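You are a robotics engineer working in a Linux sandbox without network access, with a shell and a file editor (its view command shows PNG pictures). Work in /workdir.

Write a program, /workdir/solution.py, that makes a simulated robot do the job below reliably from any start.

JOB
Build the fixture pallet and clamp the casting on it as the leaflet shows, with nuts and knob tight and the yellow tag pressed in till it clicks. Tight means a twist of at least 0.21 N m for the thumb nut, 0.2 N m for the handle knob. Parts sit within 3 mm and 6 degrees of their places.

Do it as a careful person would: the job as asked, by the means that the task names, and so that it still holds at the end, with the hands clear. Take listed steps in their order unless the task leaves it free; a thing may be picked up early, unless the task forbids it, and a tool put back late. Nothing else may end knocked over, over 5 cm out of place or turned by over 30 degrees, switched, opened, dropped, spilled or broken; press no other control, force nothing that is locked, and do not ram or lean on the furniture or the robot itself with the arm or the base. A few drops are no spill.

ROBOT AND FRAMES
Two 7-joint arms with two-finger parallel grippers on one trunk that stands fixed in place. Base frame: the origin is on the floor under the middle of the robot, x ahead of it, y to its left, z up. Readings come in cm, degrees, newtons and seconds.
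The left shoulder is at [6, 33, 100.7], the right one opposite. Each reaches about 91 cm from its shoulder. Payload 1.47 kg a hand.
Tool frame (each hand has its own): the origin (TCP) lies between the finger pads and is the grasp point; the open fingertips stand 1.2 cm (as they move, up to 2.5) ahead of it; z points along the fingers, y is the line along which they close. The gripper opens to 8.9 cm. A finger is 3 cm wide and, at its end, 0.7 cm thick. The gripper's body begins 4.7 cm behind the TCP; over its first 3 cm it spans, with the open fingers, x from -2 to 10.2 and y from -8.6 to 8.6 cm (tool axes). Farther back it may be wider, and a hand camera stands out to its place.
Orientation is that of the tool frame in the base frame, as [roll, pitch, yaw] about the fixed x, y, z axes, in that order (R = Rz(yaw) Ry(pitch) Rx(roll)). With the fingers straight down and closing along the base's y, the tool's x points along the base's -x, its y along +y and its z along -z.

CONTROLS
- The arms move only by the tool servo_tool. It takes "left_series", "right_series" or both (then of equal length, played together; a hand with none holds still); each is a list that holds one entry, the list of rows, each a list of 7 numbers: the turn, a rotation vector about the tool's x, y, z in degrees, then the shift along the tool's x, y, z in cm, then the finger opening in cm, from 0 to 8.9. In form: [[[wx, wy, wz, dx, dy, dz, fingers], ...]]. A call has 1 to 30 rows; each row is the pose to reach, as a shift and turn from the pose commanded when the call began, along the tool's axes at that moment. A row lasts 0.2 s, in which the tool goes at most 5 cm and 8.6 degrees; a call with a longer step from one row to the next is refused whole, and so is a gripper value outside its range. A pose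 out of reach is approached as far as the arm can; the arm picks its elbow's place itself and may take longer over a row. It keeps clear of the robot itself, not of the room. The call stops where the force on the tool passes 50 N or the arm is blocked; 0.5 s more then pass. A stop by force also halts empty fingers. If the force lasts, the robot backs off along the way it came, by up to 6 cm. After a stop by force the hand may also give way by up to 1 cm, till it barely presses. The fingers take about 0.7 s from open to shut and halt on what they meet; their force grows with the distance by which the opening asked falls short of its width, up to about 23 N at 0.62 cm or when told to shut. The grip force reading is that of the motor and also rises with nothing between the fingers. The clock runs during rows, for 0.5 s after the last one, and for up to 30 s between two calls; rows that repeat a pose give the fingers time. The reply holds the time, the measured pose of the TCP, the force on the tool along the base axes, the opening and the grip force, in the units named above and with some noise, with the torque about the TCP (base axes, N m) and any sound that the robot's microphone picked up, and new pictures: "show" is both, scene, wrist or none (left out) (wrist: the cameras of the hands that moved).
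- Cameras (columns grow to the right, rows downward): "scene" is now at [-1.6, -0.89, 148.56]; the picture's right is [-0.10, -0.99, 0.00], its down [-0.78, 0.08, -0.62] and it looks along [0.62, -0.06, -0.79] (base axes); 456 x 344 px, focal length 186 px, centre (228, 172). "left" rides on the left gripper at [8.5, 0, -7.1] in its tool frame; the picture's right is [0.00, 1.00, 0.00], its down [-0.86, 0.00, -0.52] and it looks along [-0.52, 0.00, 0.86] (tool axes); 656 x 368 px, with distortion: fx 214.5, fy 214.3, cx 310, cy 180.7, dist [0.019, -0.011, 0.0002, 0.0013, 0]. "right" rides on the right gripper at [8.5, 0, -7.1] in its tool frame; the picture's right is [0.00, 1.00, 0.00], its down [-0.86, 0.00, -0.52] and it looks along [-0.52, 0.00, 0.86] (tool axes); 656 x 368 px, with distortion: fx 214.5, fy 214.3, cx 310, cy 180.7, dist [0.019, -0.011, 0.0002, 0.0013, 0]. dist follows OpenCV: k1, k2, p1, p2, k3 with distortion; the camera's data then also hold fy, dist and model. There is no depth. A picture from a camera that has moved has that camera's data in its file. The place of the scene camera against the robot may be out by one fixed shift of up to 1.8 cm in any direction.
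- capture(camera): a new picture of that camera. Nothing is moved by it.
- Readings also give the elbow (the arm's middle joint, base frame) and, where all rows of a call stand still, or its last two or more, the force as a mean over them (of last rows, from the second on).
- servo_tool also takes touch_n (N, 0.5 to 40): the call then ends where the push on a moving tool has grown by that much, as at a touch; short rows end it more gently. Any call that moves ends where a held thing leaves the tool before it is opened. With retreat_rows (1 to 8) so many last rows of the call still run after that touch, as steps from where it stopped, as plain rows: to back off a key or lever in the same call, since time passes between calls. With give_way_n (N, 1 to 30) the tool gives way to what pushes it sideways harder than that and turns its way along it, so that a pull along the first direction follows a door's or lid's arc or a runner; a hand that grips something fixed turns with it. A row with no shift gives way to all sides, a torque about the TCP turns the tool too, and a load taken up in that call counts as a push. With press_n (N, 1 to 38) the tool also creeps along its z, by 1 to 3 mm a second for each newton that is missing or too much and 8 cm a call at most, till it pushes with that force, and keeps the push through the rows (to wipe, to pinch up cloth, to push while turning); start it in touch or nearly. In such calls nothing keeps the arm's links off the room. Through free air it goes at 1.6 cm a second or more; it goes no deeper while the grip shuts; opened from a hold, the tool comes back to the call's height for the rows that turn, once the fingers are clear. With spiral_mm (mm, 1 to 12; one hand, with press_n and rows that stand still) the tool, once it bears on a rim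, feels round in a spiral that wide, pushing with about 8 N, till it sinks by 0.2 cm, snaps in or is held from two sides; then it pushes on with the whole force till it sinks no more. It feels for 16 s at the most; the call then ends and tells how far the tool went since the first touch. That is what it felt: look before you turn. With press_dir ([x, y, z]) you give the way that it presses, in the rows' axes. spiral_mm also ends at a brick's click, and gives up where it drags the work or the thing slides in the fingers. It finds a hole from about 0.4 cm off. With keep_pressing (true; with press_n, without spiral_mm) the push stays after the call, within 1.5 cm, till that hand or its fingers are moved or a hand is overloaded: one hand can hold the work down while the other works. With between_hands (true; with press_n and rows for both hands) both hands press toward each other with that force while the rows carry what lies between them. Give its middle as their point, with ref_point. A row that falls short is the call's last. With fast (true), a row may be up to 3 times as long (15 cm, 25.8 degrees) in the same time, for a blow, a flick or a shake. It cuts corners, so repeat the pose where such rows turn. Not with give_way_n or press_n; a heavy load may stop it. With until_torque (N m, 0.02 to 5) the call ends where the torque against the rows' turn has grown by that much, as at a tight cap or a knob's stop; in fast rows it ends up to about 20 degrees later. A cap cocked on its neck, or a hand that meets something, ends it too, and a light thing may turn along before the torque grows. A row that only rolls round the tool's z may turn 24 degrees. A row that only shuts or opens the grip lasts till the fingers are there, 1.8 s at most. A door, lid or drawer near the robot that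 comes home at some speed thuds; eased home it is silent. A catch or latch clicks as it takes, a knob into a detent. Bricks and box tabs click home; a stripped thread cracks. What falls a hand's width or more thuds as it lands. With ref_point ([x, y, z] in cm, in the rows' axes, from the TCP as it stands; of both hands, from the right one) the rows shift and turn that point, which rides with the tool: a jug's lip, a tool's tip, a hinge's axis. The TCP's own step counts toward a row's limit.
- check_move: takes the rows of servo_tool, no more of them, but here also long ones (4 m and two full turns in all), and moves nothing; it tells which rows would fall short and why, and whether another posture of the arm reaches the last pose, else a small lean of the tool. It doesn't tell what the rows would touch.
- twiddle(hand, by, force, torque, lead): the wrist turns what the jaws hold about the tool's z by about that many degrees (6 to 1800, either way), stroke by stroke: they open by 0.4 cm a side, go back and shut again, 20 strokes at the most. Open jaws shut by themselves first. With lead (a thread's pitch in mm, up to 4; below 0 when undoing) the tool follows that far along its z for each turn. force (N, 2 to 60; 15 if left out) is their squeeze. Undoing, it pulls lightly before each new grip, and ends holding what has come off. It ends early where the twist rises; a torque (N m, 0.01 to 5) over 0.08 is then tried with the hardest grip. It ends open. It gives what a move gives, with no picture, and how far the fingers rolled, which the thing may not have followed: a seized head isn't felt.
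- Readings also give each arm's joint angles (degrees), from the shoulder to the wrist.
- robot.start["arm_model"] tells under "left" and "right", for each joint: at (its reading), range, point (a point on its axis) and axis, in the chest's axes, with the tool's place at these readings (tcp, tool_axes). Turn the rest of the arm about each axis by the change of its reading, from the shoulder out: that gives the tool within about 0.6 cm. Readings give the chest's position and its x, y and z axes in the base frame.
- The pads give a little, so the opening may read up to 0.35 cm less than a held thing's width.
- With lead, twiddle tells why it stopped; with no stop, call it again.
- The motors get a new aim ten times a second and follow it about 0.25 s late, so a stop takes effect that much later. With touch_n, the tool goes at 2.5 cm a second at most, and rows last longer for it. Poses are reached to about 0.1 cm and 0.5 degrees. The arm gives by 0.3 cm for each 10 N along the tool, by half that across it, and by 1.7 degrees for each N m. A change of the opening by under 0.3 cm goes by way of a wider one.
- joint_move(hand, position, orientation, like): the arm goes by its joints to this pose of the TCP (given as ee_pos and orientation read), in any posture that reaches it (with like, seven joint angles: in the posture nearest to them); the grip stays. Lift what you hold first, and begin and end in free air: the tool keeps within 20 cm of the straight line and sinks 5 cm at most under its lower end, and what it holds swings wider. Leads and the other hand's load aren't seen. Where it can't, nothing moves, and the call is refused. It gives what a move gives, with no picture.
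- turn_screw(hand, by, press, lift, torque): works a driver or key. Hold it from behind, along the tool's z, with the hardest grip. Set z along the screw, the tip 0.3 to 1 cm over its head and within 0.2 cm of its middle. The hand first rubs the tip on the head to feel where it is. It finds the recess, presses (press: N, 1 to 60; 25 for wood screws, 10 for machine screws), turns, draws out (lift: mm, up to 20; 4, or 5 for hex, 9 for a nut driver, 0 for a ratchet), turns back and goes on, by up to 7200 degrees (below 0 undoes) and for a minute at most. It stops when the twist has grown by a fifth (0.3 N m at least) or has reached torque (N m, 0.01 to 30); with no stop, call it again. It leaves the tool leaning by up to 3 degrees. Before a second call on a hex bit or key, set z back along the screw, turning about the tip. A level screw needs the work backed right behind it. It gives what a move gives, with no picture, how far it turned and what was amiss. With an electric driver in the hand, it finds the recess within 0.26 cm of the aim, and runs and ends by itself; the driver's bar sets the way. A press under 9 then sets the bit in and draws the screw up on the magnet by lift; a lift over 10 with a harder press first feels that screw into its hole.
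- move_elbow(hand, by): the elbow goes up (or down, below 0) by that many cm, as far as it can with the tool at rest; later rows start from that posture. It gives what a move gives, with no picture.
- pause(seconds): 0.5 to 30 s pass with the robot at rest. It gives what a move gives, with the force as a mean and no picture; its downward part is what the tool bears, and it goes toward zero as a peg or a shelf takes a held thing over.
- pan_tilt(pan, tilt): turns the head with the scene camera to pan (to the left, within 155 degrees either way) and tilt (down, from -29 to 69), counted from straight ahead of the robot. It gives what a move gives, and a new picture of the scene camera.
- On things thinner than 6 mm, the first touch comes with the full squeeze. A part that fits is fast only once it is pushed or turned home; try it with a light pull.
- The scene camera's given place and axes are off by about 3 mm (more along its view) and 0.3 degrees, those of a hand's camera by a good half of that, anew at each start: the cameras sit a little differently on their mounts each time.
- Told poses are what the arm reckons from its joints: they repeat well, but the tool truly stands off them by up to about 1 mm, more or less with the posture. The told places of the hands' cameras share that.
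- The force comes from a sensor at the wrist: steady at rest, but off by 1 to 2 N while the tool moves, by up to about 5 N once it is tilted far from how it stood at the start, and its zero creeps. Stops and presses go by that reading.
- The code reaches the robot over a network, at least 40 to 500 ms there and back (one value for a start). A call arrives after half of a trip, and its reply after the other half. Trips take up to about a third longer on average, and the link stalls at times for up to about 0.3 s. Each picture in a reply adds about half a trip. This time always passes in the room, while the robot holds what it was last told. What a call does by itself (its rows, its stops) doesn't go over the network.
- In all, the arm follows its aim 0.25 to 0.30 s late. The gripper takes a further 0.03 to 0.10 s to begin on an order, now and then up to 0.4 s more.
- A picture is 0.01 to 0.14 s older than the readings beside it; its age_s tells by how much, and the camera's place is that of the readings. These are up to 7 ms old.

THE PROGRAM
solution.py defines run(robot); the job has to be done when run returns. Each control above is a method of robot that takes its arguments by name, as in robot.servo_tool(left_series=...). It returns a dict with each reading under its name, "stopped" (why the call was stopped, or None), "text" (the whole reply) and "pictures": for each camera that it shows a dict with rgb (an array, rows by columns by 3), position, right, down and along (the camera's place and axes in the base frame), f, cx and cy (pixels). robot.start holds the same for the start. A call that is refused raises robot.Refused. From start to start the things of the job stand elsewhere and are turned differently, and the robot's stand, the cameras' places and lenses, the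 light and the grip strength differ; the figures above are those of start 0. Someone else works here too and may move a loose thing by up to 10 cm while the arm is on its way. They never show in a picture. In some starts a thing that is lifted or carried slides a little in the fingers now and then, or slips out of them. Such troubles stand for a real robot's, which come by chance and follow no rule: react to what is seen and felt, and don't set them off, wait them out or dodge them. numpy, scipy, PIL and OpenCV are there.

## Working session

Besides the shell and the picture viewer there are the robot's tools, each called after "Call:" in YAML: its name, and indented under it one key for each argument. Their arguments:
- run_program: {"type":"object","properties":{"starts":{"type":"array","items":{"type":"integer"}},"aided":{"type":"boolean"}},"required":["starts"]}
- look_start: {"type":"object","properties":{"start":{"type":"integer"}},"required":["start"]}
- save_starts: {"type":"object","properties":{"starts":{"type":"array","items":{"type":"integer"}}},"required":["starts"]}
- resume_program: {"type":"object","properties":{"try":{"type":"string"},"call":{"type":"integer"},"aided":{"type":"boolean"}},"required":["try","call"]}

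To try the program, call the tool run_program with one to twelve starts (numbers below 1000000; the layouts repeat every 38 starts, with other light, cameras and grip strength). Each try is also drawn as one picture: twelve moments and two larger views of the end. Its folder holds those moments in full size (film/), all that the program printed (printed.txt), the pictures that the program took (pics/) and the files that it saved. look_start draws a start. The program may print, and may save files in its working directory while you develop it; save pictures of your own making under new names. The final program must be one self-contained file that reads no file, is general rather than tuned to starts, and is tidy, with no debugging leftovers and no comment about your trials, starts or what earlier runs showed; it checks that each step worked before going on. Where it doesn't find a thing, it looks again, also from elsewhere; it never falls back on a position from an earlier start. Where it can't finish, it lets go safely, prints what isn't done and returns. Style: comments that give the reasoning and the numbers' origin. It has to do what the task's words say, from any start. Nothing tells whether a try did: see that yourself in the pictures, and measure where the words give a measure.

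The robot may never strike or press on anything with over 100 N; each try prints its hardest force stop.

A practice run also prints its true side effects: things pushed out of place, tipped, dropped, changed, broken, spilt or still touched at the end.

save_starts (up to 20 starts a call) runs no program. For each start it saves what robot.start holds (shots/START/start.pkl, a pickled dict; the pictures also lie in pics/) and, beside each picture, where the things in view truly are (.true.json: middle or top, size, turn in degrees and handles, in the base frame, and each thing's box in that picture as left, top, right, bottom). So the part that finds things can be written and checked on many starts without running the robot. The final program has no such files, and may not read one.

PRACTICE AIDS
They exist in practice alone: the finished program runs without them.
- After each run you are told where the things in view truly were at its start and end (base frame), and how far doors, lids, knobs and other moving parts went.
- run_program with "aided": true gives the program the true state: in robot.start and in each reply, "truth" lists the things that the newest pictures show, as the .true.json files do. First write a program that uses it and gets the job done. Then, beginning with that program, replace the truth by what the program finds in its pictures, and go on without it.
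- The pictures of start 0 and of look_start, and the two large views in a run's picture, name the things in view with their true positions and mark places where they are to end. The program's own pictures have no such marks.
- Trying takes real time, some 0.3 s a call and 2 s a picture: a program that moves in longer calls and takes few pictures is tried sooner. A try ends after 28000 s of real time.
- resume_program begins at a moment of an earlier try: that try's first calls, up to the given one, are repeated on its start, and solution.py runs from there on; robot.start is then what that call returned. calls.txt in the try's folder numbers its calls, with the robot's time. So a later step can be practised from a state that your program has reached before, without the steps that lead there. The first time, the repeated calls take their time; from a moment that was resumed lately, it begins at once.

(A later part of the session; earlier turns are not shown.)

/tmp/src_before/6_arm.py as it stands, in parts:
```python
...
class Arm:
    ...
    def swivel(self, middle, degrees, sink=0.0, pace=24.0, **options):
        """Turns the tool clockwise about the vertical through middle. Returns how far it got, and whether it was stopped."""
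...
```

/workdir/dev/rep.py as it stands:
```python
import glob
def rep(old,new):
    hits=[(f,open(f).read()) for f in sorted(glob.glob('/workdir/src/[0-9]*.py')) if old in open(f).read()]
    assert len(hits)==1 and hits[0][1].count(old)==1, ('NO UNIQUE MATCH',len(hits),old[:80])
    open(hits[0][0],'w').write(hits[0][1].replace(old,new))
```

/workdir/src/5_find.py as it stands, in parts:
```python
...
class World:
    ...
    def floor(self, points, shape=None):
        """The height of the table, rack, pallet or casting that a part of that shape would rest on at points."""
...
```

```bash
cd /workdir; cat src/1_base.py src/2_shapes.py src/3_vision.py
```

```text
"""Builds the fixture pallet and clamps the casting on it, in the leaflet's order.

Lengths are in cm, angles in degrees and forces in N. A pose is a 4 x 4 matrix in the base frame.
"""
import contextlib
import functools
import itertools
import re

import cv2
import numpy as np
from scipy.optimize import least_squares
from scipy.spatial.transform import Rotation, Slerp

# ---------------------------------------------------------------- geometry

X, Y, Z = np.eye(3)
TABLE = 74.0                        # height of the table top
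CAMERA = np.array([8.5, 0, -7.1])   # a hand's camera in its tool frame
RANDOM = np.random.default_rng(0)


def unit(v):
    return v / (np.linalg.norm(v, axis=-1, keepdims=True) + 1e-9)


def turn(vector):
    """The rotation matrix (or matrices) for a rotation vector in degrees."""
    return Rotation.from_rotvec(vector, degrees=True).as_matrix()


def turn_of(matrix):
    return Rotation.from_matrix(matrix).as_rotvec(degrees=True)


def pose(place=(0, 0, 0), axes=np.eye(3)):
    """One pose, or a stack of them if places or axes are stacked."""
    place, axes = np.asarray(place, float), np.asarray(axes, float)
    T = np.zeros(np.broadcast_shapes(place.shape[:-1], axes.shape[:-2]) + (4, 4))
    T[..., :3, :3], T[..., :3, 3], T[..., 3, 3] = axes, place, 1
    return T


def spin(axis, degrees):
    """A pose that only turns."""
    return pose(axes=turn(np.multiply.outer(degrees, axis)))


def inverse(T):
    return np.linalg.inv(T)


def apply(T, points):
    return np.asarray(points) @ np.swapaxes(T[..., :3, :3], -1, -2) + T[..., None, :3, 3]


def angle(a, b):
    return np.degrees(np.arccos(np.clip(np.sum(unit(a) * unit(b), -1), -1, 1)))


def bearing(v):
    return np.degrees(np.arctan2(v[..., 1], v[..., 0]))


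def wrap(degrees, period=360):
    return (degrees + period / 2) % period - period / 2


def align(a, b):
    """The shortest rotation vector that takes direction a to b."""
    return unit(np.cross(a, b)) * angle(a, b)[..., None]


def grid(*axes):
    return np.stack(np.meshgrid(*axes, indexing='ij'), -1).reshape(-1, len(axes))


def span(low, high, step):
    return np.linspace(low, high, int(np.ceil((high - low) / step)) + 1)


def box_points(low, high, step):
    """Points on the faces of a box."""
    points = grid(*[span(a, b, step) for a, b in zip(low, high)])
    return points[(np.isclose(points, low) | np.isclose(points, high)).any(1)]


def circle(radius, z, count, x=0, y=0):
    a = np.arange(count) * 2 * np.pi / count
    return np.c_[x + radius * np.cos(a), y + radius * np.sin(a), np.full(count, z)]


def fingertip(opening):
    """How far the fingertips stand ahead of the TCP: they swing on links 5.5 long, from 2.5 to 1.2."""
    return np.sqrt(5.5 ** 2 - ((opening - 1.7) / 2) ** 2) - 3.0


def gripper_boxes(opening):
    """The hand as boxes (low corner, high corner) in the tool frame, as the other hand's camera shows it."""
    g, t = opening / 2, fingertip(opening)
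    finger = [((-1.2, g, t - 0.5), (1.2, g + 0.7, t)),              # the pad's end has cut corners
              ((-1.6, g, t - 1.1), (1.6, g + 0.7, t - 0.4)),
              ((-1.6, g, t - 4.4), (1.6, g + 1.25, t - 1.1)),
              ((-1.7, g, t - 5.6), (1.7, g + 2.7, t - 4.0)),        # knuckle and links
              ((-1.9, min(g, 1.5), -7.0), (1.9, g + 4.3, t - 5.6))]
    mirrored = [((a[0], -b[1], a[2]), (b[0], -a[1], b[2])) for a, b in finger]
    body = [((-2.3, -5.2, -7.7), (2.3, 5.2, -4.7)),
            ((-3.7, -5.2, -15.0), (3.7, 5.2, -7.7)),
            ((-6.0, -2.5, -15.0), (-3.7, 2.5, -8.4)),               # connector
            ((3.7, -2.5, -14.0), (6.8, 2.5, -9.2)),                 # bracket
            ((6.8, -2.4, -12.3), (11.2, 2.4, -6.5)),                # camera
            ((-4.6, -4.6, -30.0), (4.6, 4.6, -15.0))]               # wrist
    return np.array(finger + mirrored + body)


# ---------------------------------------------------------------- the parts

class Shape:
    """A part's model, about the middle of its bounding box, with z as its axis.

    solids: cylinders (radius, bottom, top) and boxes ((half x, half y), bottom, top).
    rims: circles (radius, z) or (radius, z, x, y) that show as edges.
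    inside: points that show the part's colour from any side.
    ball: (radius, z) of a sphere on the axis.  lines: straight edges other than those of the boxes.
    """

    def __init__(self, name, colour, solids, rims, inside, round=True, ball=None, lines=(), step=0.3):
        self.name, self.colour, self.solids, self.round, self.ball = name, colour, solids, round, ball
        self.inside = np.array(inside, float)
        lines, surface = list(lines), []
        for size, low, high in solids:
            if np.ndim(size):
                corners = grid((-size[0], size[0]), (-size[1], size[1]), (low, high))
                lines += [(a, b) for a, b in itertools.combinations(corners, 2) if (a != b).sum() == 1]
                surface.append(box_points(corners[0], corners[-1], 0.8))
            else:
                # Seen from +x, as facing() arranges, a cylinder's sides lie at +-y.
                lines += [((0, y, low), (0, y, high)) for y in (-size, size) if round]
                surface += [circle(size, z, int(6 + 7 * size)) for z in span(low, high, 0.8)]
                surface += [circle(r, high, int(1 + 7 * r)) for r in np.arange(0, size, 0.9)]
        if ball:
            surface += [circle(ball[0] * np.cos(a), ball[1] + ball[0] * np.sin(a), 10) for a in (0, np.pi / 4, np.pi / 2)]
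        self.surface = np.vstack(surface)
        self.radius = np.linalg.norm(self.surface, axis=1).max()
        self.low, self.high = self.surface[:, 2].min(), self.surface[:, 2].max()

        def ring(radius, middle, axes=np.eye(3)):
            points = circle(radius, 0, max(10, int(2 * np.pi * radius / step)))
            return np.c_[points @ axes.T + middle, np.cross(Z, points) @ axes.T * 2 * np.pi / len(points)]

        # Each row of an outline is a point and the short step along the edge that it stands for.
        edges = [ring(radius, (*(middle or (0, 0)), z)) for radius, z, *middle in rims]
        for a, b in np.array(lines, float):
            n = int(np.ceil(np.linalg.norm(b - a) / step))
            edges.append([(*(a + (b - a) * (i + 0.5) / n), *((b - a) / n)) for i in range(n)])
        edges, outlines = np.vstack(edges), []
        for up, about in grid(np.arange(-90, 91, 6), [0] if round else np.arange(15, 360, 30)):
            towards = turn(Z * about) @ turn(Y * (90 - up))
            rows = np.vstack([edges, ring(ball[0], Z * ball[1], towards)]) if ball else edges
            rays = unit(20 * towards[:, 2] - rows[:, :3]) * np.geomspace(0.15, 6, 14)[:, None, None]
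            outlines.append(rows[~self.holds(rows[:, :3] + rays, -0.07).any(0)])
        self.outlines = np.zeros((len(outlines), max(map(len, outlines)), 6), np.float32)
        for padded, rows in zip(self.outlines, outlines):
            padded[:len(rows)] = rows

    def holds(self, points, margin=0):
        """Which points, given in the part's frame, lie inside it."""
        x, y, z = np.moveaxis(points, -1, 0)
        radius = np.hypot(x, y)
        within = [(z > low - margin) & (z < high + margin) &
                  ((abs(x) < size[0] + margin) & (abs(y) < size[1] + margin) if np.ndim(size) else radius < size + margin)
                  for size, low, high in self.solids]
        return np.any(within + ([np.hypot(radius, z - self.ball[1]) < self.ball[0] + margin] if self.ball else []), 0)

    def facing(self, poses, eye):
        """The poses, with round parts turned to face the eye, and which of the outlines shows from there."""
        local = np.einsum('nij,ni->nj', poses[:, :3, :3], eye - poses[:, :3, 3])
        up = np.round((180 - angle(local, Z)) / 6).astype(int)
        if not self.round:
            return poses, 12 * up + (bearing(local) // 30).astype(int) % 12
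        (c, s), turned = unit(local[:, :2] + 1e-6).T[..., None], poses.copy()
        turned[..., 0], turned[..., 1] = c * poses[..., 0] + s * poses[..., 1], c * poses[..., 1] - s * poses[..., 0]
        return turned, up


def rings(radius, *heights):
    return np.vstack([circle(radius, z, 6) for z in heights])


# Colours by log red/green, log blue/green and log brightness against the table. The bounds are wide,
# since cast and exposure differ from picture to picture.
COLOURS = {
    'red': lambda r, b, v: ramp(r, 0.5, 0.8) * ramp(b, -0.5, -0.35),
    'orange': lambda r, b, v: ramp(r, 0.3, 0.5) * ramp(-b, 0.15, 0.3),
    'yellow': lambda r, b, v: ramp(-b, 0.35, 0.7) * ramp(-r, -0.45, -0.3),
    'brass': lambda r, b, v: ramp(-b, 0.15, 0.35) * ramp(b, -1.15, -0.8) * ramp(-r, -0.45, -0.3),
    'olive': lambda r, b, v: ramp(-b, 0.02, 0.09) * ramp(-v, -0.15, 0.05) * ramp(b, -0.45, -0.3),
    'blue': lambda r, b, v: ramp(b - r, 0.3, 0.55),
    'dark': lambda r, b, v: ramp(-v, 0.35, 0.7),
    'steel': lambda r, b, v: ramp(r - b, -0.9, -0.6) * ramp(b - r, -0.6, -0.35) * ramp(v, -1.2, -0.85),
    'light': lambda r, b, v: ramp(-abs(b - r), -0.45, -0.25) * ramp(v, -0.6, -0.3),
}
BRIGHT = ('red', 'orange', 'yellow', 'brass')

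# Sizes as measured with the hand cameras and the finger gap.
POST = Shape('rest post', 'steel', [(1.05, -2.2, 3.3), (0.58, -3.3, -2.2)],
             [(1.0, 3.28), (1.12, -2.15), (0.55, -3.3)], rings(0.4, -1.2, 0.6, 2.4, 3.2))
TAG = Shape('tag', 'yellow', [(1.2, -0.25, 0.85), (0.8, -0.85, -0.25)], [(1.15, 0.83), (1.17, -0.25), (0.78, -0.85)],
            np.vstack([rings(0.7, 0.4), rings(0.1, 0.7)]), step=0.2)
DATUM = Shape('datum ball', 'dark', [(0.9, -1.6, -0.1), (0.56, -2.7, -1.6), (0.3, -0.1, 1.0)],
              [(0.88, -0.1), (0.88, -1.6), (0.55, -2.68)], rings(0.45, -1.5, -0.9), ball=(0.87, 1.82), step=0.2)
PILLAR = Shape('centre pillar', 'red', [(1.78, -2.3, 2.3)],
               [(r, z) for r in (1.77, 0.46) for z in (-2.28, 2.28)], rings(1.3, -1.8, 0, 1.8))
SPIGOT = Shape('locating spigot', 'light', [(3.95, -1.45, -0.3), (3.5, -0.3, 0.2), (1.7, 0.2, 1.45)],
               [(3.95, -1.45), (3.93, -0.32), (3.5, 0.2), (1.7, 0.2), (1.62, 1.42), (0.37, 1.42), (0.4, -1.45)],
               rings(2.6, 0), step=0.45)
NUT = Shape('thumb nut', 'brass', [(1.38, -0.2, 0.8), (0.82, -0.8, -0.2)],
            [(1.35, 0.72), (1.35, -0.17), (0.8, -0.78), (0.43, 0.76), (0.43, -0.78)],
            np.vstack([rings(1.05, 0.05, 0.55), rings(0.55, -0.55)]), step=0.22)
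BLOCK = Shape('handle block', 'olive', [((4.7, 2.4), -1.1, 1.1)],
              [(0.48, z, x, 0) for x in (-3.2, 0, 3.2) for z in (-1.08, 1.08)],
              grid((-4, -1.6, 1.6, 4), (-1.6, 1.6), [0.5]), round=False, step=0.45)
KNOB = Shape('handle knob', 'steel', [(1.35, -0.2, 1.15), (1.0, 1.15, 1.55), (0.92, -1.55, -0.2)],
             [(1.0, 1.52), (1.33, 1.13), (1.32, -0.18), (0.92, -1.55), (0.43, -1.55)], rings(0.6, 1.0), step=0.22)
SLEEVE = Shape('clamp sleeve', 'steel', [(0.9, -4.45, 4.45)],
               [(r, z) for r in (0.89, 0.44) for z in (-4.43, 4.43)], rings(0.4, -3, 0, 2.5))
LUGS = circle(10.3, 1.7, 10)
CASTING = Shape('casting', 'light', [(9.4, -1.7, -1.2)],
                [(10.0, 1.7), (9.1, 1.7), (4.0, -0.8), (4.72, -0.8)] + [(0.28, 1.7, x, y) for x, y, _ in LUGS],
                rings(6.5, -1), round=False, step=0.6)
FINGER = Shape('clamp finger', 'orange', [((2.4, 0.9), -0.5, 0.5)], [(0.45, z, -1.1, 0) for z in (-0.5, 0.5)],
               grid((-2.0, 0, 1, 2.0), (-0.5, 0.5), [0]), round=False, step=0.22)
WASHER = Shape('clamp washer', 'steel', [(1.15, -0.25, 0.25)],
               [(r, z) for r in (1.14, 0.48) for z in (-0.25, 0.25)], rings(0.8, 0), step=0.2)

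RACK_HOLES = np.array([[12, 10.5], [4.5, 10.5], [4.5, 3.5], [4.5, -3.5], [4.5, -10.5], [-3, -10.5]])
RACK_PINS = grid((-11.5, 12), (-3.5, -10.5))
RACK = Shape('rack', 'blue', [((15.5, 13.5), -0.8, 0.8)], [(0.72, 0.8, x, y) for x, y in RACK_HOLES],
             grid(span(-14, 14, 4), span(-12, 12, 4), [0.8]), round=False, step=1.0)
LEAFLET = Shape('leaflet', 'light', [((15.4, 21), -0.05, 0.05)], [],
                grid((-14.5, -4.8, 13), span(-20.5, 20.5, 4), [0]), round=False, step=1.5)


# ---------------------------------------------------------------- pictures

def ramp(value, low, high):
    return np.clip((value - low) / (high - low), 0, 1)


def blur(image, sigma):
    return cv2.GaussianBlur(image, (0, 0), sigma)


def sample(image, u, v):
    return cv2.remap(image, u.astype(np.float32), v.astype(np.float32), cv2.INTER_LINEAR)


def edge_field(image):
    """Edge strength and direction as a vector at twice the angle, so that dark-on-light equals light-on-dark.

    It is divided by the contrast nearby: faint steel on the grey table then counts like orange on blue.
    """
    dx, dy = (cv2.Scharr(image, -1, *d, scale=1 / 32) for d in ((1, 0), (0, 1)))
    xx, xy, yy = ((a * b).sum(2) for a, b in ((dx, dx), (dx, dy), (dy, dy)))
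    contrast = blur(xx + yy, 2.5) + 3 * np.median((xx + yy)[::4, ::4]) + 0.5
    return np.dstack([xx - yy, 2 * xy]) / (2 * contrast[..., None])


class View:
    """One picture, freed of distortion, with its camera's pose and the maps that shapes are matched against."""

    def __init__(self, picture, mount=None, opening=None):
        self.K = np.array([[picture['f'], 0, picture['cx']], [0, picture.get('fy', picture['f']), picture['cy']],
                           [0, 0, 1.]])
        size = picture['rgb'].shape[1::-1]
        maps = cv2.initUndistortRectifyMap(self.K, np.array(picture.get('dist', [0] * 5), float), None, self.K,
                                           size, cv2.CV_32FC1)
        self.rgb = cv2.remap(np.asarray(picture['rgb']), *maps, cv2.INTER_CUBIC, borderMode=cv2.BORDER_REPLICATE)
        self.told = pose(picture['position'], np.transpose([picture['right'], picture['down'], picture['along']]))
        self.mount = np.eye(4) if mount is None else mount
        free = np.zeros(size[::-1], np.uint8)
        free[3:-3, 3:-3] = 1
        if opening is not None:
            free[-24:] = 0          # the gripper's body
            self.hide_fingers(free, opening)
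        self.free = self.open = free      # free of the gripper; and also of tall things in the way

    @property
    def pose(self):
        return self.told @ self.mount

    @property
    def eye(self):
        return self.pose[:3, 3]

    def hide_fingers(self, free, opening):
        axes = np.array([[0, 1, 0], [-0.857, 0, -0.515], [-0.515, 0, 0.857]])   # the camera in the tool frame
        for low, high in gripper_boxes(opening)[:10]:
            q = (grid(*zip(low, high)) - CAMERA) @ axes.T @ self.K.T
            cv2.fillConvexPoly(free, cv2.convexHull(np.round(q[:, :2] / q[:, 2:]).astype(np.int32)), 0)
        free[:] = cv2.erode(free, np.ones((7, 7), np.uint8))

    def project(self, points, T=None):
        """Column, row and depth of points given in the base frame, or in the frames T."""
        M = (self.K @ inverse(self.pose)[:3] @ (np.eye(4) if T is None else T)).astype(np.float32)
        q = M[..., :3] @ np.swapaxes(np.asarray(points, np.float32), -1, -2) + M[..., 3:]
        depth = np.maximum(q[..., 2, :], 0.1)
        return q[..., 0, :] / depth, q[..., 1, :] / depth, depth

    def sees(self, points):
        u, v, depth = self.project(np.reshape(points, (-1, 3)))
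        rows, columns = self.free.shape
        return (depth > 3) & (self.open[np.clip(v, 0, rows - 1).astype(int), np.clip(u, 0, columns - 1).astype(int)] > 0)

    def hide(self, bodies):
        self.open = self.free.copy()
        for points in bodies:
            u, v, depth = self.project(points)
            if depth.min() > 2:
                outline = cv2.convexHull(np.c_[u, v].astype(np.int32))
                cv2.fillConvexPoly(self.open, outline, 0)
                cv2.polylines(self.open, [outline], True, 0, 5)

    def from_above(self, middle, half, scale):
        """Grey picture of a level square round middle; rows run along x and columns along y."""
        a = np.arange(-int(half * scale), int(half * scale) + 1) / scale
        u, v, _ = self.project(grid(a, a, [0]) + middle)
        return sample(self.rgb, u.reshape(len(a), -1), v.reshape(len(a), -1)).astype(np.float32).mean(2)

    # Each map takes up to 3 MB, so only about as many are kept as one search of the table's 18 pictures needs.

    @functools.lru_cache(60)
    def edges(self, softness, kind):
        """The edges and whether a pixel is free, as suits a 'plain', a 'coloured' or a 'glaring' part."""
        if softness:
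            gain = np.float32([np.hypot(1, softness / 1.1)] * 2 + [1])      # makes up for what the blur takes
            return blur(self.edges(0, kind), softness) * gain
        image = self.rgb.astype(np.float32)
        if kind == 'glaring':       # the streak along a lying steel bar would pass for its side
            grey = image.mean(2)
            table = cv2.medianBlur(cv2.resize(grey, None, fx=1 / 8, fy=1 / 8, interpolation=cv2.INTER_AREA).astype(np.uint8), 9)
            table = np.maximum(cv2.resize(table, grey.shape[::-1]), np.median(grey[::4, ::4]))
            image *= np.minimum(1, 1.05 * table / (grey + 0.01))[..., None]
        field = edge_field(blur(image, 0.7))
        if kind == 'coloured':      # edges of hue know neither shadow nor glare
            field = 0.7 * field + 0.4 * edge_field(blur(self.balanced()[..., :2] * 150, 0.7))
        return np.dstack([field * self.free[..., None], self.free]).astype(np.float32)

    @functools.lru_cache(20)
    def balanced(self):
        """Log red/green, log blue/green and log brightness, each against the grey of the surroundings."""
        r, g, b = cv2.split(np.log(blur(self.rgb.astype(np.float32), 0.7) + 8))
        planes = np.dstack([r - g, b - g, np.maximum(r, np.maximum(g, b))])
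        some = planes[::4, ::4][self.free[::4, ::4] > 0]
        grey = some[(np.abs(some[:, 0] - some[:, 1]) < 0.4) & (some[:, 2] > 4.5)]
        return planes - (np.median(grey, 0) if len(grey) > 200 else np.float32([0, 0, 5.1]))

    @functools.lru_cache(20)
    def colour(self, name):
        """How well each pixel fits a colour, 0 to 1, paired with whether it is free of the gripper."""
        return np.dstack([COLOURS[name](*cv2.split(self.balanced())) * self.free, self.free]).astype(np.float32)

    @functools.lru_cache(20)
    def redness(self):
        """The dark plate counts as less red than it is, so that steel stands out on it too."""
        red, _, light = cv2.split(self.balanced())
        return np.dstack([blur(red + 0.15 * np.minimum(light + 0.6, 0), 1.0), self.free]).astype(np.float32)

    def busy(self):
        """The density of edges round each pixel."""
        return blur(np.linalg.norm(self.edges(1.5, 'plain')[..., :2], axis=2) ** 2, 6)

    def around(self, name):
        """The share of a colour and the density of edges round each pixel, and whether it is free."""
        return np.dstack([blur(self.colour(name)[..., 0], 3), self.busy, self.free]).astype(np.float32)


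def lying_bar(shape, poses):
    return shape in (POST, SLEEVE, KNOB) and abs(poses[0, 2, 2]) < 0.75


def match(shape, poses, views, softness=0, thin=1):
    """For each pose: how well the shape's outline lies on edges, how well its colour fits, and the pixels of outline seen."""
    sums = np.zeros((4, len(poses)))
    kind = 'coloured' if shape.colour in BRIGHT else 'glaring' if lying_bar(shape, poses) else 'plain'
    for view in views:
        shown = np.flatnonzero(view.sees(poses[:, :3, 3])) if len(poses) > 500 else np.arange(len(poses))
        for chunk in np.array_split(shown, len(shown) // 1000 + 1) if len(shown) else []:
            T, which = shape.facing(poses[chunk], view.eye)
            edges = shape.outlines[which, ::thin]
            u, v, depth = view.project(edges[..., :3], T)
            du, dv, _ = view.project(edges[..., :3] + edges[..., 3:], T)
            du, dv = du - u, dv - v
            length = np.hypot(du, dv) + 1e-6
            found = sample(view.edges(softness, kind), u, v)
            weight = length * thin * (depth > 3)
            along = (found[..., 0] * (dv * dv - du * du) - found[..., 1] * 2 * du * dv) / length ** 2
            sums[:2, chunk] += (weight * along).sum(1), (weight * found[..., 2]).sum(1)
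            u, v, depth = view.project(shape.inside, T)
            found = sample(view.colour(shape.colour), u, v)
            if shape.ball:      # from above, the bright ball hides the dark body
                found[which >= 26, :, 0] = 0.75 * found[which >= 26, :, 1]
            sums[2:, chunk] += (found / depth[..., None]).sum(1).T
    # The added 30 pixels of outline keep a scrap at the picture's border from scoring high.
    return sums[0] / (sums[1] + 30), sums[2] / (sums[3] + 1e-6), sums[1]


def warmth(shape, poses, views):
    """How clearly a lying steel bar or knob stands out on both sides.

    Its outline drowns in its own shadow and glare, but it mirrors the room and so is some 3 % redder than the table.
    """
    radius, low, high = shape.solids[0]
    points = grid([0], np.array([-1.6, -0.45, 0.45, 1.6]) * radius, np.linspace(low + 0.3, high - 0.3, 6))
    sums = np.zeros((2, len(poses)))
    for view in views:
        shown = np.flatnonzero(view.sees(poses[:, :3, 3]))
        for chunk in np.array_split(shown, len(shown) // 5000 + 1) if len(shown) else []:
            u, v, depth = view.project(points, shape.facing(poses[chunk], view.eye)[0])
            red, free = np.moveaxis(sample(view.redness(), u, v).reshape(-1, 4, 6, 2), -1, 0)
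            sides = np.clip((red[:, 1:3].mean(1, keepdims=True) - red[:, ::3]) / 0.025, -0.5, 1)
            weight = free.min(1) / depth.mean(1, keepdims=True)
            sums[:, chunk] += (weight * (sides.mean(1) + sides.min(1)) / 2).sum(1), weight.sum(1)
    return sums[0] / (sums[1] + 0.05)


def unevenness(shape, poses, views):
    """The spread of log brightness over the top of a nut or the tag, where that faces the cameras: up to 0.05 on the
    flat head, twice that or more if the part lies otherwise. The outline fits about as well in any attitude.
    """
    points = np.vstack([circle(radius, shape.high, 14) for radius in ((0.68, 0.82, 0.96) if shape is NUT else (0.3, 0.6, 0.85))])
    sums = np.zeros((2, len(poses)))
    for view in views:
        u, v, depth = view.project(points, poses)
        facing = np.sum(unit(view.eye - poses[:, :3, 3]) * poses[:, :3, 2], 1) > 0.5
        weight = facing * sample(view.open, u, v).min(1) / depth.mean(1)
        sums += weight * np.minimum(sample(view.balanced()[..., 2], u, v).std(1), 0.15), weight
    return sums[0] / (sums[1] + 1e-6)


def merit(shape, poses, views, softness=0, thin=1, held=False):
    """About 0.5 to 0.9 for a part that is really there, and up to 0.35 for chance."""
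    edge, colour, _ = match(shape, poses, views, softness, thin)
    score = edge + 0.6 * (np.minimum(colour, 0.85) - 0.85)
    if lying_bar(shape, poses) and not held:
        score += 0.5 * (warmth(shape, poses, views) - 0.35)
    if shape in (NUT, TAG) and not softness:
        score -= 2 * np.maximum(unevenness(shape, poses, views) - 0.05, 0)
    return score + 0.1 * (shape is NUT and poses[0, 2, 2] < -0.9)      # the glare on its bevel blurs the edges


def fit(shape, start, views, reach, axes=np.eye(3), rounds=7, cost=None, held=False):
    """The best pose near start, by cross-entropy search, and its merit.

    reach holds the spreads of shift and turn along the given axes; a zero keeps that freedom fixed.
    cost gives a penalty for poses that are unlikely.
    """
    reach = np.array(reach, float)
    loose = np.flatnonzero(reach)
    mean, spread = np.zeros(len(loose)), np.diag(reach[loose] ** 2)
    pixel = min(np.linalg.norm(v.eye - start[:3, 3]) / v.K[0, 0] for v in views)
    lever = np.array([1, 1, 1] + [np.radians(shape.radius) * 0.6] * 3)[loose] / pixel

    def moved(steps):
        full = np.zeros((len(steps), 6))
        full[:, loose] = steps
        return pose(start[:3, 3] + full[:, :3] @ axes.T, turn(full[:, 3:] @ axes.T) @ start[:3, :3])

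    for left in range(rounds, 0, -1):
        pixels = np.sqrt(np.mean(np.diag(spread) * lever ** 2))
        softness = 0 if left < 3 or pixels < 1.5 else 1.5 if pixels < 4 else 3
        steps = RANDOM.multivariate_normal(mean, spread, 30 * len(loose))
        poses = moved(steps)
        score = merit(shape, poses, views, softness, 2 if softness else 1, held) - (cost(poses) if cost else 0)
        best = steps[np.argsort(-score)[:4 * len(loose)]]
        mean, spread = best.mean(0), 0.15 * spread + np.cov(best.T, bias=True)
    best = moved([mean])
    if shape in (CASTING, FINGER) and reach[5]:
        best[0] = (by_lugs if shape is CASTING else by_hole)(best[0], views)
    return best[0], merit(shape, best, views, held=held)[0] - (cost(best)[0] if cost else 0)


def by_lugs(T, views):
    """The casting's pose, turned so that the lugs' dark holes lie amid their bright rims; its outline hardly tells."""
    poses, score = T @ spin(Z, np.arange(-18, 18, 0.5)), 0
    points = (LUGS[:, None] + np.vstack([[0, 0, 0], circle(0.42, 0, 6)])).reshape(-1, 3)
    for view in views:
        u, v, _ = view.project(points, poses)
        light, free = (sample(image, u, v).reshape(len(poses), -1, 7) for image in (view.balanced()[..., 2], view.open))
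        score += (np.clip(light[..., 1:].mean(2) - light[..., 0], -0.3, 0.6) * free.min(2)).sum(1)
    return poses[np.argmax(score)]


def by_hole(T, views):
    """The clamp finger's pose, turned end for end if its face is clearly less even where the hole should not be."""
    poses, uneven = T @ spin(Z, [0, 180]), np.zeros(2)
    for view in views:
        facing = unit(view.eye - T[:3, 3]) @ T[:3, 2]
        u, v, depth = view.project(np.vstack([circle(r, 0.5 * np.sign(facing), 8, -1.1) for r in (0.1, 0.35, 0.6)]), poses)
        uneven += sample(view.balanced(), u, v).std(1).sum(1) * sample(view.open, u, v).min() * facing ** 2 / depth.mean()
    return poses[int(uneven[1] > 1.15 * uneven[0])]
```

```bash
cd /workdir; cat dev/t35.py; cat dev/footer.py; cat dev/build.py; cat dev/s.py; sed -n 420,480p src/5_find.py
```

```text
"""streak cue on true lying posts and on phantoms"""
from t32 import *
cv2.setNumThreads(1)
def streak(shape,poses,views):
    radius, low, high = shape.solids[0]
    points = grid([0], np.array([-1.6,-.7,-.35,0,.35,.7,1.6]) * radius, np.linspace(low + 0.3, high - 0.3, 6)); out=[]
    for view in views:
        u,v,d=view.project(points, shape.facing(poses, view.eye)[0]); L=sample(view.balanced()[...,2],u,v).reshape(7,6)
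        out.append(np.median(L[1:6].max(0)-L[[0,6]].max(0)))
    return np.array(out)
def one(run):
    if run.startswith('023'):
        W,V=setup(run,0,0); W.comparison=None; W.first_places={}
    else:
        views,scene,truth,P,err=calibrated(run); V=views['left']+views['right']
        W=World(P); W.rack,W.leaflet=pickle.load(open(run+'/fix.pkl','rb'))
        for th,(n,T,m,l) in zip(W.things,pickle.load(open(run+'/found.pkl','rb'))): th.pose,th.merit,th.leaning=T,m,l
    others=[t for t in W.others() if not (t.shape is POST and t.pose[2,2]<.5)]; W.hide(V,others)
    out=run[-7:]
    for t in apart(W.search(POST,V,others,rests=RESTS[POST][1:2],count=5))[:4]:
        N=nearest(V,t.place); out+=f'\n   {t.place.round(0)} m{t.merit:.2f} w{warmth(POST,t.pose[None],N)[0]:.2f} {streak(POST,t.pose[None],N)}'
    return out
if __name__=='__main__':
    from multiprocessing import Pool
    with Pool(2,maxtasksperchild=2) as p:
        for o in p.imap(one,['023_start87']+[r for r in RUNS if r.split('start')[1] in '5 8 11 17 21 22 23 24 37 3 0'.split()]): print(o,flush=True)


# ================================================================ development only
import base64, os, pickle, time, traceback, zlib
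np.set_printoptions(precision=2, suppress=True, linewidth=200)
DEV = dict(n=0, t=0.0, snaps=[], sheet=0, mishaps=0, job=None, real=time.time(), cpu=time.process_time())
SHAPES = {s.name: s for s in RESTS}
Thing.__repr__ = lambda t: f'<{t.shape.name} ' + ('?' if t.pose is None else f'{t.place} z{t.pose[:3, 2]} yaw {bearing(t.pose[:3, 0]):.0f} m{t.merit:.2f}' + ' lean' * t.leaning + ' placed' * t.placed) + '>'
World.__repr__ = lambda w: '\n    '.join([f'rack {None if w.rack is None else (w.rack[:3, 3], bearing(w.rack[:3, 0]))} leaflet {w.leaflet[:3, 3]}'] + [repr(t) for t in w.things])
Plan.__repr__ = lambda p: f'{p.thing} {p.side} cost {p.cost:.1f} ' + (f'final {p.final} lean {angle(p.grasp[:3, 2], -Z):.0f}->{angle((p.goal @ inverse(p.hold))[:3, 2], -Z):.0f} w {p.width} hold {p.hold[:3, 3]} goal {p.goal[:3, 3]}' if np.isfinite(p.cost) else '')


class Spy:
    def __init__(self, robot):
        self.robot, self.start, self.Refused = robot, robot.start, robot.Refused

    def __getattr__(self, name):
        def call(**k):
            if time.time() - DEV['real'] > CONFIG.get('limit', 4200):
                raise SystemError('real time limit')
            short = {a: (f'{len(b[0])}rows last {np.round(b[0][-1], 2).tolist()}' if a.endswith('series') else b) for a, b in k.items() if b != 'none'}
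            try:
                r = getattr(self.robot, name)(**k)
            except Exception as e:
                note('REFUSED', name, short, e)
                raise
            DEV['n'] += 1
            DEV['t'] = r.get('time_s', DEV['t'])
            sides = [s for s in SIDES if s + '_series' in k or k.get('hand') == s]
            text = ' | '.join(l for l in r['text'].splitlines() if not l.startswith(('left_', 'right_', 'time_s', 'chest', 'head')) and 'joints allow' not in l)
            DEV['truth'] = r.get('truth') or DEV.get('truth')
            for s in sides:
                arm = DEV['job'].arms[s]
                if arm.held and r.get('truth'):
                    at = pose(np.array(r[s + '_ee_pos']) - arm.error, Rotation.from_euler('xyz', r[s + '_orientation'], degrees=True).as_matrix())
                    text = true_of(arm.held.shape, at @ arm.hold, at[:3, :3]) + ' ' + text
            with open('calls.log', 'a') as f:
                f.write(f"{DEV['n']} t={DEV['t']} real={time.time() - DEV['real']:.0f} {name} {short} " + ' '.join(
                    f"p={r[s + '_ee_pos']} o={r[s + '_orientation']} F={r[s + '_force']} T={r[s + '_torque']} gap={r[s + '_finger_gap']} j={r[s + '_joint angles']}" for s in sides) + f' {text}\n')
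            return r
        return call


def true_of(shape, T, axes=np.eye(3)):
    mine = [t for t in DEV.get('truth') or [] if shape.name in t['name']]
    t = min(mine, key=lambda t: np.linalg.norm(t['centre'] - T[:3, 3]), default=None)
    if t is None or np.linalg.norm(t['centre'] - T[:3, 3]) > 6:
        return ''
    return f"TRUE{(t['centre'] - T[:3, 3]) @ axes} tilt {t['tilt']}/{angle(T[:3, 2], Z):.0f}" + ('' if shape.round else f" yaw {wrap(t['yaw'] - bearing(T[:3, 0]), 36 if shape is CASTING else 180):.0f}")


def note(*a):
    with open('notes.txt', 'a') as f:
        f.write(f"[{DEV['n']} {DEV['t']:.0f}s cpu{time.process_time() - DEV['cpu']:.0f}] " + ' '.join(f'{x:.2f}' if isinstance(x, float) else str(x) for x in a) + '\n')
    if a[0] == 'MISHAP':
        DEV['mishaps'] += 1
        if DEV['mishaps'] >= CONFIG.get('mishaps', 99):
            raise SystemError('too many mishaps')


def snap(text, shape, T, view, prior=None, size=200):
    k = DEV['sheet'] * 40 + len(DEV['snaps'])
    note(f'  snap{k}', shape.name, text, true_of(shape, T))
    pickle.dump(dict(k=k, text=text, shape=shape.name, T=T, prior=prior, told=view.told, mount=view.mount, free=cv2.imencode('.png', view.open)[1], call=DEV['n']), open('snaps.pkl', 'ab'))
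    u, v, d = view.project(T[None, :3, 3])
    half = (shape.radius * 1.3 + .8) * view.K[0, 0] / d[0]
    s = size / 2 / half
    A = np.array([[s, 0, size / 2 - s * u[0]], [0, s, size / 2 - s * v[0]]])
    im = (255 * (cv2.warpAffine(view.rgb[:, :, ::-1], A, (size, size), flags=cv2.INTER_CUBIC) / 255.) ** .8).astype(np.uint8)
    TT, E = shape.facing(T[None], view.eye)
    E = shape.outlines[E]
    u, v, _ = view.project(E[..., :3], TT)
    for a, b, w in zip(u[0], v[0], np.abs(E[..., 3:]).sum(-1)[0]):
        if w:
            cv2.circle(im, (int((a * s + A[0, 2]) * 16), int((b * s + A[1, 2]) * 16)), 12, (255, 0, 255), -1, cv2.LINE_AA, 4)
    for c, w in (((0, 0, 0), 3), ((0, 255, 255), 1)):
        cv2.putText(im, f"{k} c{DEV['n']} {' '.join(text.split()[:2])}", (2, 12), 0, .42, c, w)
    DEV['snaps'].append(im)
    ims = DEV['snaps'] + [0 * im] * (-len(DEV['snaps']) % 8)
    cv2.imwrite(f"snaps{DEV['sheet']}.jpg", np.vstack([np.hstack(ims[i:i + 8]) for i in range(0, len(ims), 8)]), [cv2.IMWRITE_JPEG_QUALITY, 92])
    if len(DEV['snaps']) == 40:
        DEV['snaps'], DEV['sheet'] = [], DEV['sheet'] + 1


def checkpoint(job, step):
    w = job.world
    state = dict(n=DEV['n'], step=STEPS.index(step), pallet=w.pallet, rack=w.rack, leaflet=w.leaflet,
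                 things=[{k: v for k, v in vars(t).items() if k not in ('shape', 'views')} for t in w.things],
                 arms={s: (a.mount, a.error, a.aim, a.opening) for s, a in job.arms.items()})
    pickle.dump(state, open(f"state{state['step']:02d}.pkl", 'wb'))
    note(f"=== step {state['step']} {step.shape.name} real {time.time() - DEV['real']:.0f}")


def restore(job, state):
    job.world = w = World(state['pallet'])
    w.rack, w.leaflet, DEV['n'] = state['rack'], state['leaflet'], state['n']
    for t, d in zip(w.things, state['things']):
        vars(t).update(d)
    for s, a in job.arms.items():
        a.mount, a.error, a.aim, a.opening = state['arms'][s]
        a.read(a.reply)


def begin(job, left):
    DEV['job'] = job
    if 'steps' in CONFIG:
        left[:] = [STEPS[i] for i in CONFIG['steps']]
    if 'state' in CONFIG:
        state = pickle.loads(zlib.decompress(base64.b64decode(CONFIG['state'])))
        left[:] = [s for s in left if STEPS.index(s) >= state['step']]
        job.survey = lambda: restore(job, state)


_run = run


def run(robot):
    try:
        _run(Spy(robot))
    except Exception:
        note('CRASH', traceback.format_exc())
        print(traceback.format_exc()[-100:])
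    note('END real', time.time() - DEV['real'])
    print(f"sim {DEV['t']:.0f} real {time.time() - DEV['real']:.0f} cpu {time.process_time() - DEV['cpu']:.0f} calls {DEV['n']}")
"""build.py final | build.py [steps=0,1,2] [mishaps=3] [state=runs/x/state05.pkl] [extra=file.py]"""
import sys, glob, base64, zlib, pickle
src=''.join(open(f).read() for f in sorted(glob.glob('/workdir/src/[0-9]*.py')))
if sys.argv[1:]==['final']:
    src=''.join(l for l in src.splitlines(True) if not l.rstrip().endswith('# dev'))
else:
    c=dict(a.split('=') for a in sys.argv[1:]); C={}
    if 'steps' in c:
        C['steps']=[i for p in c['steps'].split(',') for i in range(int(p.split('-')[0]),int(p.split('-')[-1])+1)]
    for k in ('mishaps','limit'):
        if k in c: C[k]=int(c[k])
    if 'drops' in c: C['drops']=[i for p in c['drops'].split(',') for i in range(int(p.split('-')[0]),int(p.split('-')[-1])+1)]
    if 'state' in c:
        b=open(c['state'],'rb').read(); C['state']=base64.b64encode(zlib.compress(b)).decode(); print('resume at call',pickle.loads(b)['n'])
    src+=f'\nCONFIG = {C!r}\n'+open('/workdir/dev/footer.py').read()
    if 'extra' in c: src+=open(c['extra']).read()
compile(src,'s','exec'); open('/workdir/solution.py','w').write(src); print(len(src.splitlines()),'lines')
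"""compact summary of runs: s.py 013 [start]"""
import sys,glob,re
for d in sorted(glob.glob(f'/workdir/runs/{sys.argv[1]}_start{sys.argv[2] if len(sys.argv)>2 else "*"}')):
    print('##',d.split('/')[-1]); out=[];cur=None
    for l in open(d+'/notes.txt'):
        m=re.match(r'\[(\d+) (\d+)s cpu(\d+)\] +(.*)',l)
        if not m: continue
        n,t,_,x=m.groups(); t=int(t)
        if x.startswith('=== step') or x.startswith('END'):
            real=float(x.split()[-1])
            if cur: out.append(f"{cur['h']}@{cur['n']} {t-cur['t']}s/{real-cur['r']:.0f} "+re.sub(r'(p{4,})',lambda m:f'p*{len(m.group(1))} ',cur['e']))
            cur=dict(h=x.split()[2]+x.split()[-3][:4] if x[0]=='=' else '',t=t,n=n,e='',r=real)
        elif cur is None: continue
        elif x.startswith('gripped'): cur['e']+='G'
        elif x.startswith('insert'): cur['e']+='p'
        elif x.startswith('second look'): cur['e']+='2'
        elif x.startswith('thread'): cur['e']+='t'
        elif x.startswith('stroke'): cur['e']+='.'
        elif x.startswith('slide'): cur['e']+=' SLIDE '
        elif x.startswith('spiral'): cur['e']+='S'
        elif x.startswith('unwound'): cur['e']+='U'
        elif x.startswith('press'): cur['e']+='P'
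        elif x.startswith(('MISHAP','CRASH','REFUSED','the tag','seek','survey again','notice','drag','nudge','aside')): cur['e']+=f' <{n}:{x[:48]}> '
    print(' | '.join(out))
                    best.remove(mine)
                    thing.pose, thing.merit, thing.leaning = mine.pose, mine.merit, mine.leaning


def apart(candidates, shapes=None):
    """The best candidates that don't overlap; with shapes, one for each entry at the most."""
    kept, shapes = [], shapes and list(shapes)
    for thing in sorted(candidates, key=lambda t: -t.merit / SURE[t.shape]):
        inside = apply(thing.pose, np.vstack([thing.shape.inside, [0, 0, 0]]))
        if (shapes is None or thing.shape in shapes) and \
                not any(k.shape.holds(apply(inverse(k.pose), inside), 0.2).mean() > 0.2 for k in kept):
            kept.append(thing)
            if shapes is not None:
                shapes.remove(thing.shape)
    return kept


def slumped(shape, middles, yaw, axes, ground):
    """Poses over the middles, each tilted as brings the part lowest. Those that stay level are left out."""
    tilted = turn(Z * yaw) @ turn(np.vstack([np.zeros(3)] + [circle(a, 0, 8) for a in (8, 16, 25, 35)])) @ axes
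    under = shape.surface[(shape.surface @ axes.T)[:, 2] < -0.25]
    offsets = (under[::len(under) // 50 + 1] @ np.swapaxes(tilted, 1, 2)).astype(np.float32)
    heights = np.array([(ground.top(middles[:, None].astype(np.float32) + o, 0) - o[:, 2]).max(1) for o in offsets])
    best = heights.argmin(0)
    return pose(np.c_[middles[:, :2], heights.min(0)], tilted[best])[best > 0]


def lookalikes(shape, T):
    """What a sweep is too coarse to tell from T: the part with its ends swapped, or a stubby one turned any other way.

    If it is lying, its main body stays where it is.
    """
    if shape.round and abs(T[2, 2]) > 0.99:
        return [T @ spin(X, 180)]
    middle = pose(Z * np.mean(shape.solids[0][1:]))
    body = T @ middle
    if shape in FLATTEST:
        return [body @ spin(X if shape.round else Z, 180) @ inverse(middle)]
    return pose(body[:3, 3]) @ spin(Z, np.arange(45, 360, 45)) @ pose(axes=body[:3, :3]) @ inverse(middle)


def nearest(views, place, count=4):
    return sorted((v for v in views if v.sees(place)[0]), key=lambda v: np.linalg.norm(v.eye - place))[:count]


def promising(shape, middles, views, count):
    """Indices of the middles that are worth a closer look: of the part's colour, with edges round about."""
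    sums = np.zeros((3, len(middles)))
    for view in views:
        shown = np.flatnonzero(view.sees(middles))
        if len(shown):
            u, v, _ = view.project(middles[shown])
            sums[:, shown] += sample(view.around(shape.colour), u[None], v[None])[0].T
    colour, busy = sums[:2] / (sums[2] + 0.01)
    if count is None and shape.colour in ('light', 'steel'):       # they have the table's colour
        return np.flatnonzero(sums[2] > 0.5)
    order = np.argsort(-busy * colour)[:count]
    return order[colour[order] > 0.2]
```

```bash
cd /workdir/dev; cat > /tmp/e.py <<'EOF'
from rep import rep
rep("return doubt + 0.2 * (self.floor(T[:3, 3], CASTING) > PLATE - 1)", "return doubt + 0.2 * (self.floor(T[:3, 3], CASTING).item() > PLATE - 1)")
rep("def swivel(self, middle, degrees, sink=0.0, pace=24.0, **options):", "def swivel(self, middle, degrees, sink=0.0, **options):")
rep("int(np.ceil(abs(degrees) / pace)))[1:], self.roll", "int(np.ceil(abs(degrees) / 24)))[1:], self.roll")
rep("int(np.ceil(abs(degrees) / min(pace, 8))))[1:]", "int(np.ceil(abs(degrees) / 8)))[1:]")
EOF
PYTHONPATH=. python /tmp/e.py; sed -i "s/        elif x.startswith('stroke'): cur\['e'\]+='.'/        elif x.startswith('stroke'): cur['e']+='.'\n        elif x.startswith('pull up'): cur['e']+=' PULL'+x[7:x.index(']')+1]+' '/" s.py; time python t35.py
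```

```text
start87
   [ 82. -12.  75.] m0.62 w0.83 [ 0.16  0.04 -0.03 -0.03]
   [ 72. -41.  75.] m0.38 w0.41 [0.42 0.35 0.21 0.08]
   [65. 40. 75.] m0.14 w0.31 [-0.08 -0.08 -0.08  0.22]
   [77.  4. 77.] m0.08 w0.61 [-0.11 -0.1  -0.01 -0.03]
_start0
   [ 42. -29.  75.] m0.34 w0.43 [-0.28 -0.24 -0.1  -0.09]
   [77. -3. 77.] m0.20 w0.74 [-0.09 -0.05 -0.11 -0.01]
   [70. 24. 76.] m0.14 w0.42 [0.1  0.12 0.27 0.23]
_start3
   [69. 52. 76.] m0.17 w0.42 [0.17 0.19 0.14]
   [62. 50. 76.] m0.13 w0.14 [0.44 0.34 0.22]
   [71.  9. 77.] m0.08 w0.48 [-0.15  0.06  0.11  0.03]
_start5
   [ 84. -37.  75.] m0.61 w0.91 [ 0.16  0.18  0.01 -0.07]
   [ 68. -47.  75.] m0.49 w0.69 [0.48 0.59 0.45 0.38]
   [82.  2. 77.] m0.16 w0.74 [-0.15 -0.   -0.16  0.06]
_start8
   [ 58. -47.  75.] m0.46 w0.52 [0.45338368 0.3491286  0.3264301  0.08450389]
   [66. 35. 76.] m0.19 w0.34 [0.19659413 0.34389582 0.2913555  0.11048758]
   [72. -0. 77.] m0.08 w0.64 [-0.11882597 -0.01575602 -0.02131701 -0.09392895]
start11
   [ 82. -12.  75.] m0.80 w0.88 [ 0.09677114  0.08233102 -0.04465897 -0.02703312]
   [ 73. -41.  75.] m0.59 w0.78 [0.52630275 0.3982764  0.25487953 0.17279497]
   [ 45. -25.  75.] m0.19 w0.34 [-0.30675843 -0.2843483  -0.20306344 -0.25927427]
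   [77.  6. 77.] m0.04 w0.44 [-0.12525427 -0.00279942 -0.0078133   0.01313486]
start17
   [ 69. -17.  75.] m0.57 w0.85 [ 0.08462258  0.09332473 -0.0478142  -0.01251447]
   [59. 36. 76.] m0.17 w0.28 [0.26783657 0.3114239  0.37564552 0.18643802]
   [55. 41. 76.] m0.12 w0.33 [0.19711584 0.21674553 0.32376748 0.0677295 ]
   [67. -1. 77.] m0.09 w0.61 [-0.12956023 -0.10405833 -0.00896506 -0.02437676]
start21
   [69. -4. 75.] m0.56 w0.82 [ 0.16396877  0.2396125  -0.08448195 -0.01031537]
   [67. 11. 77.] m0.15 w0.74 [-0.00049144 -0.21263257 -0.13073936 -0.01686592]
   [64. 47. 75.] m0.13 w0.34 [-0.0922121   0.1928494   0.11149145]
   [59. 42. 76.] m0.12 w0.37 [0.19814552 0.02751278 0.18355939 0.17466745]
start22
   [ 60. -36.  75.] m0.50 w0.57 [0.399235   0.4056335  0.27309057 0.31325996]
   [72. 49. 76.] m0.13 w0.36 [0.14796169 0.18935406 0.13232422]
   [72. 12. 77.] m0.11 w0.55 [ 0.01252709 -0.11295506 -0.08803219  0.01171178]
start23
   [ 77. -24.  75.] m0.71 w0.87 [ 0.07486607  0.02115935  0.03708443 -0.05861542]
   [ 68. -26.  75.] m0.58 w0.88 [0.06733334 0.12809004 0.04594774 0.04851959]
   [67.  3. 77.] m0.16 w0.72 [-0.10731164 -0.03125896 -0.12535048  0.01129282]
start24
   [38.  0. 75.] m0.55 w0.62 [0.42664903 0.47376102 0.36059734 0.05139409]
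   [65. 48. 76.] m0.15 w0.38 [0.15821771 0.17818454 0.15344393]
   [67. 11. 77.] m0.11 w0.65 [-0.00496168 -0.1134859  -0.22833553 -0.02823923]
start37
   [46. -9. 75.] m0.50 w0.15 [-0.32554224 -0.10773101 -0.05780254 -0.00579063]
   [ 54. -41.  75.] m0.40 w0.23 [0.32351136 0.5547614  0.49600816 0.37221605]
   [ 66. -24.  75.] m0.17 w0.45 [0.10300573 0.11032473 0.00485076 0.1587835 ]
   [67.  4. 77.] m0.10 w0.67 [-0.23697273 -0.01343923 -0.11130179 -0.03001967]
real	0m34.048s
user	1m1.049s
sys	0m3.350s
```

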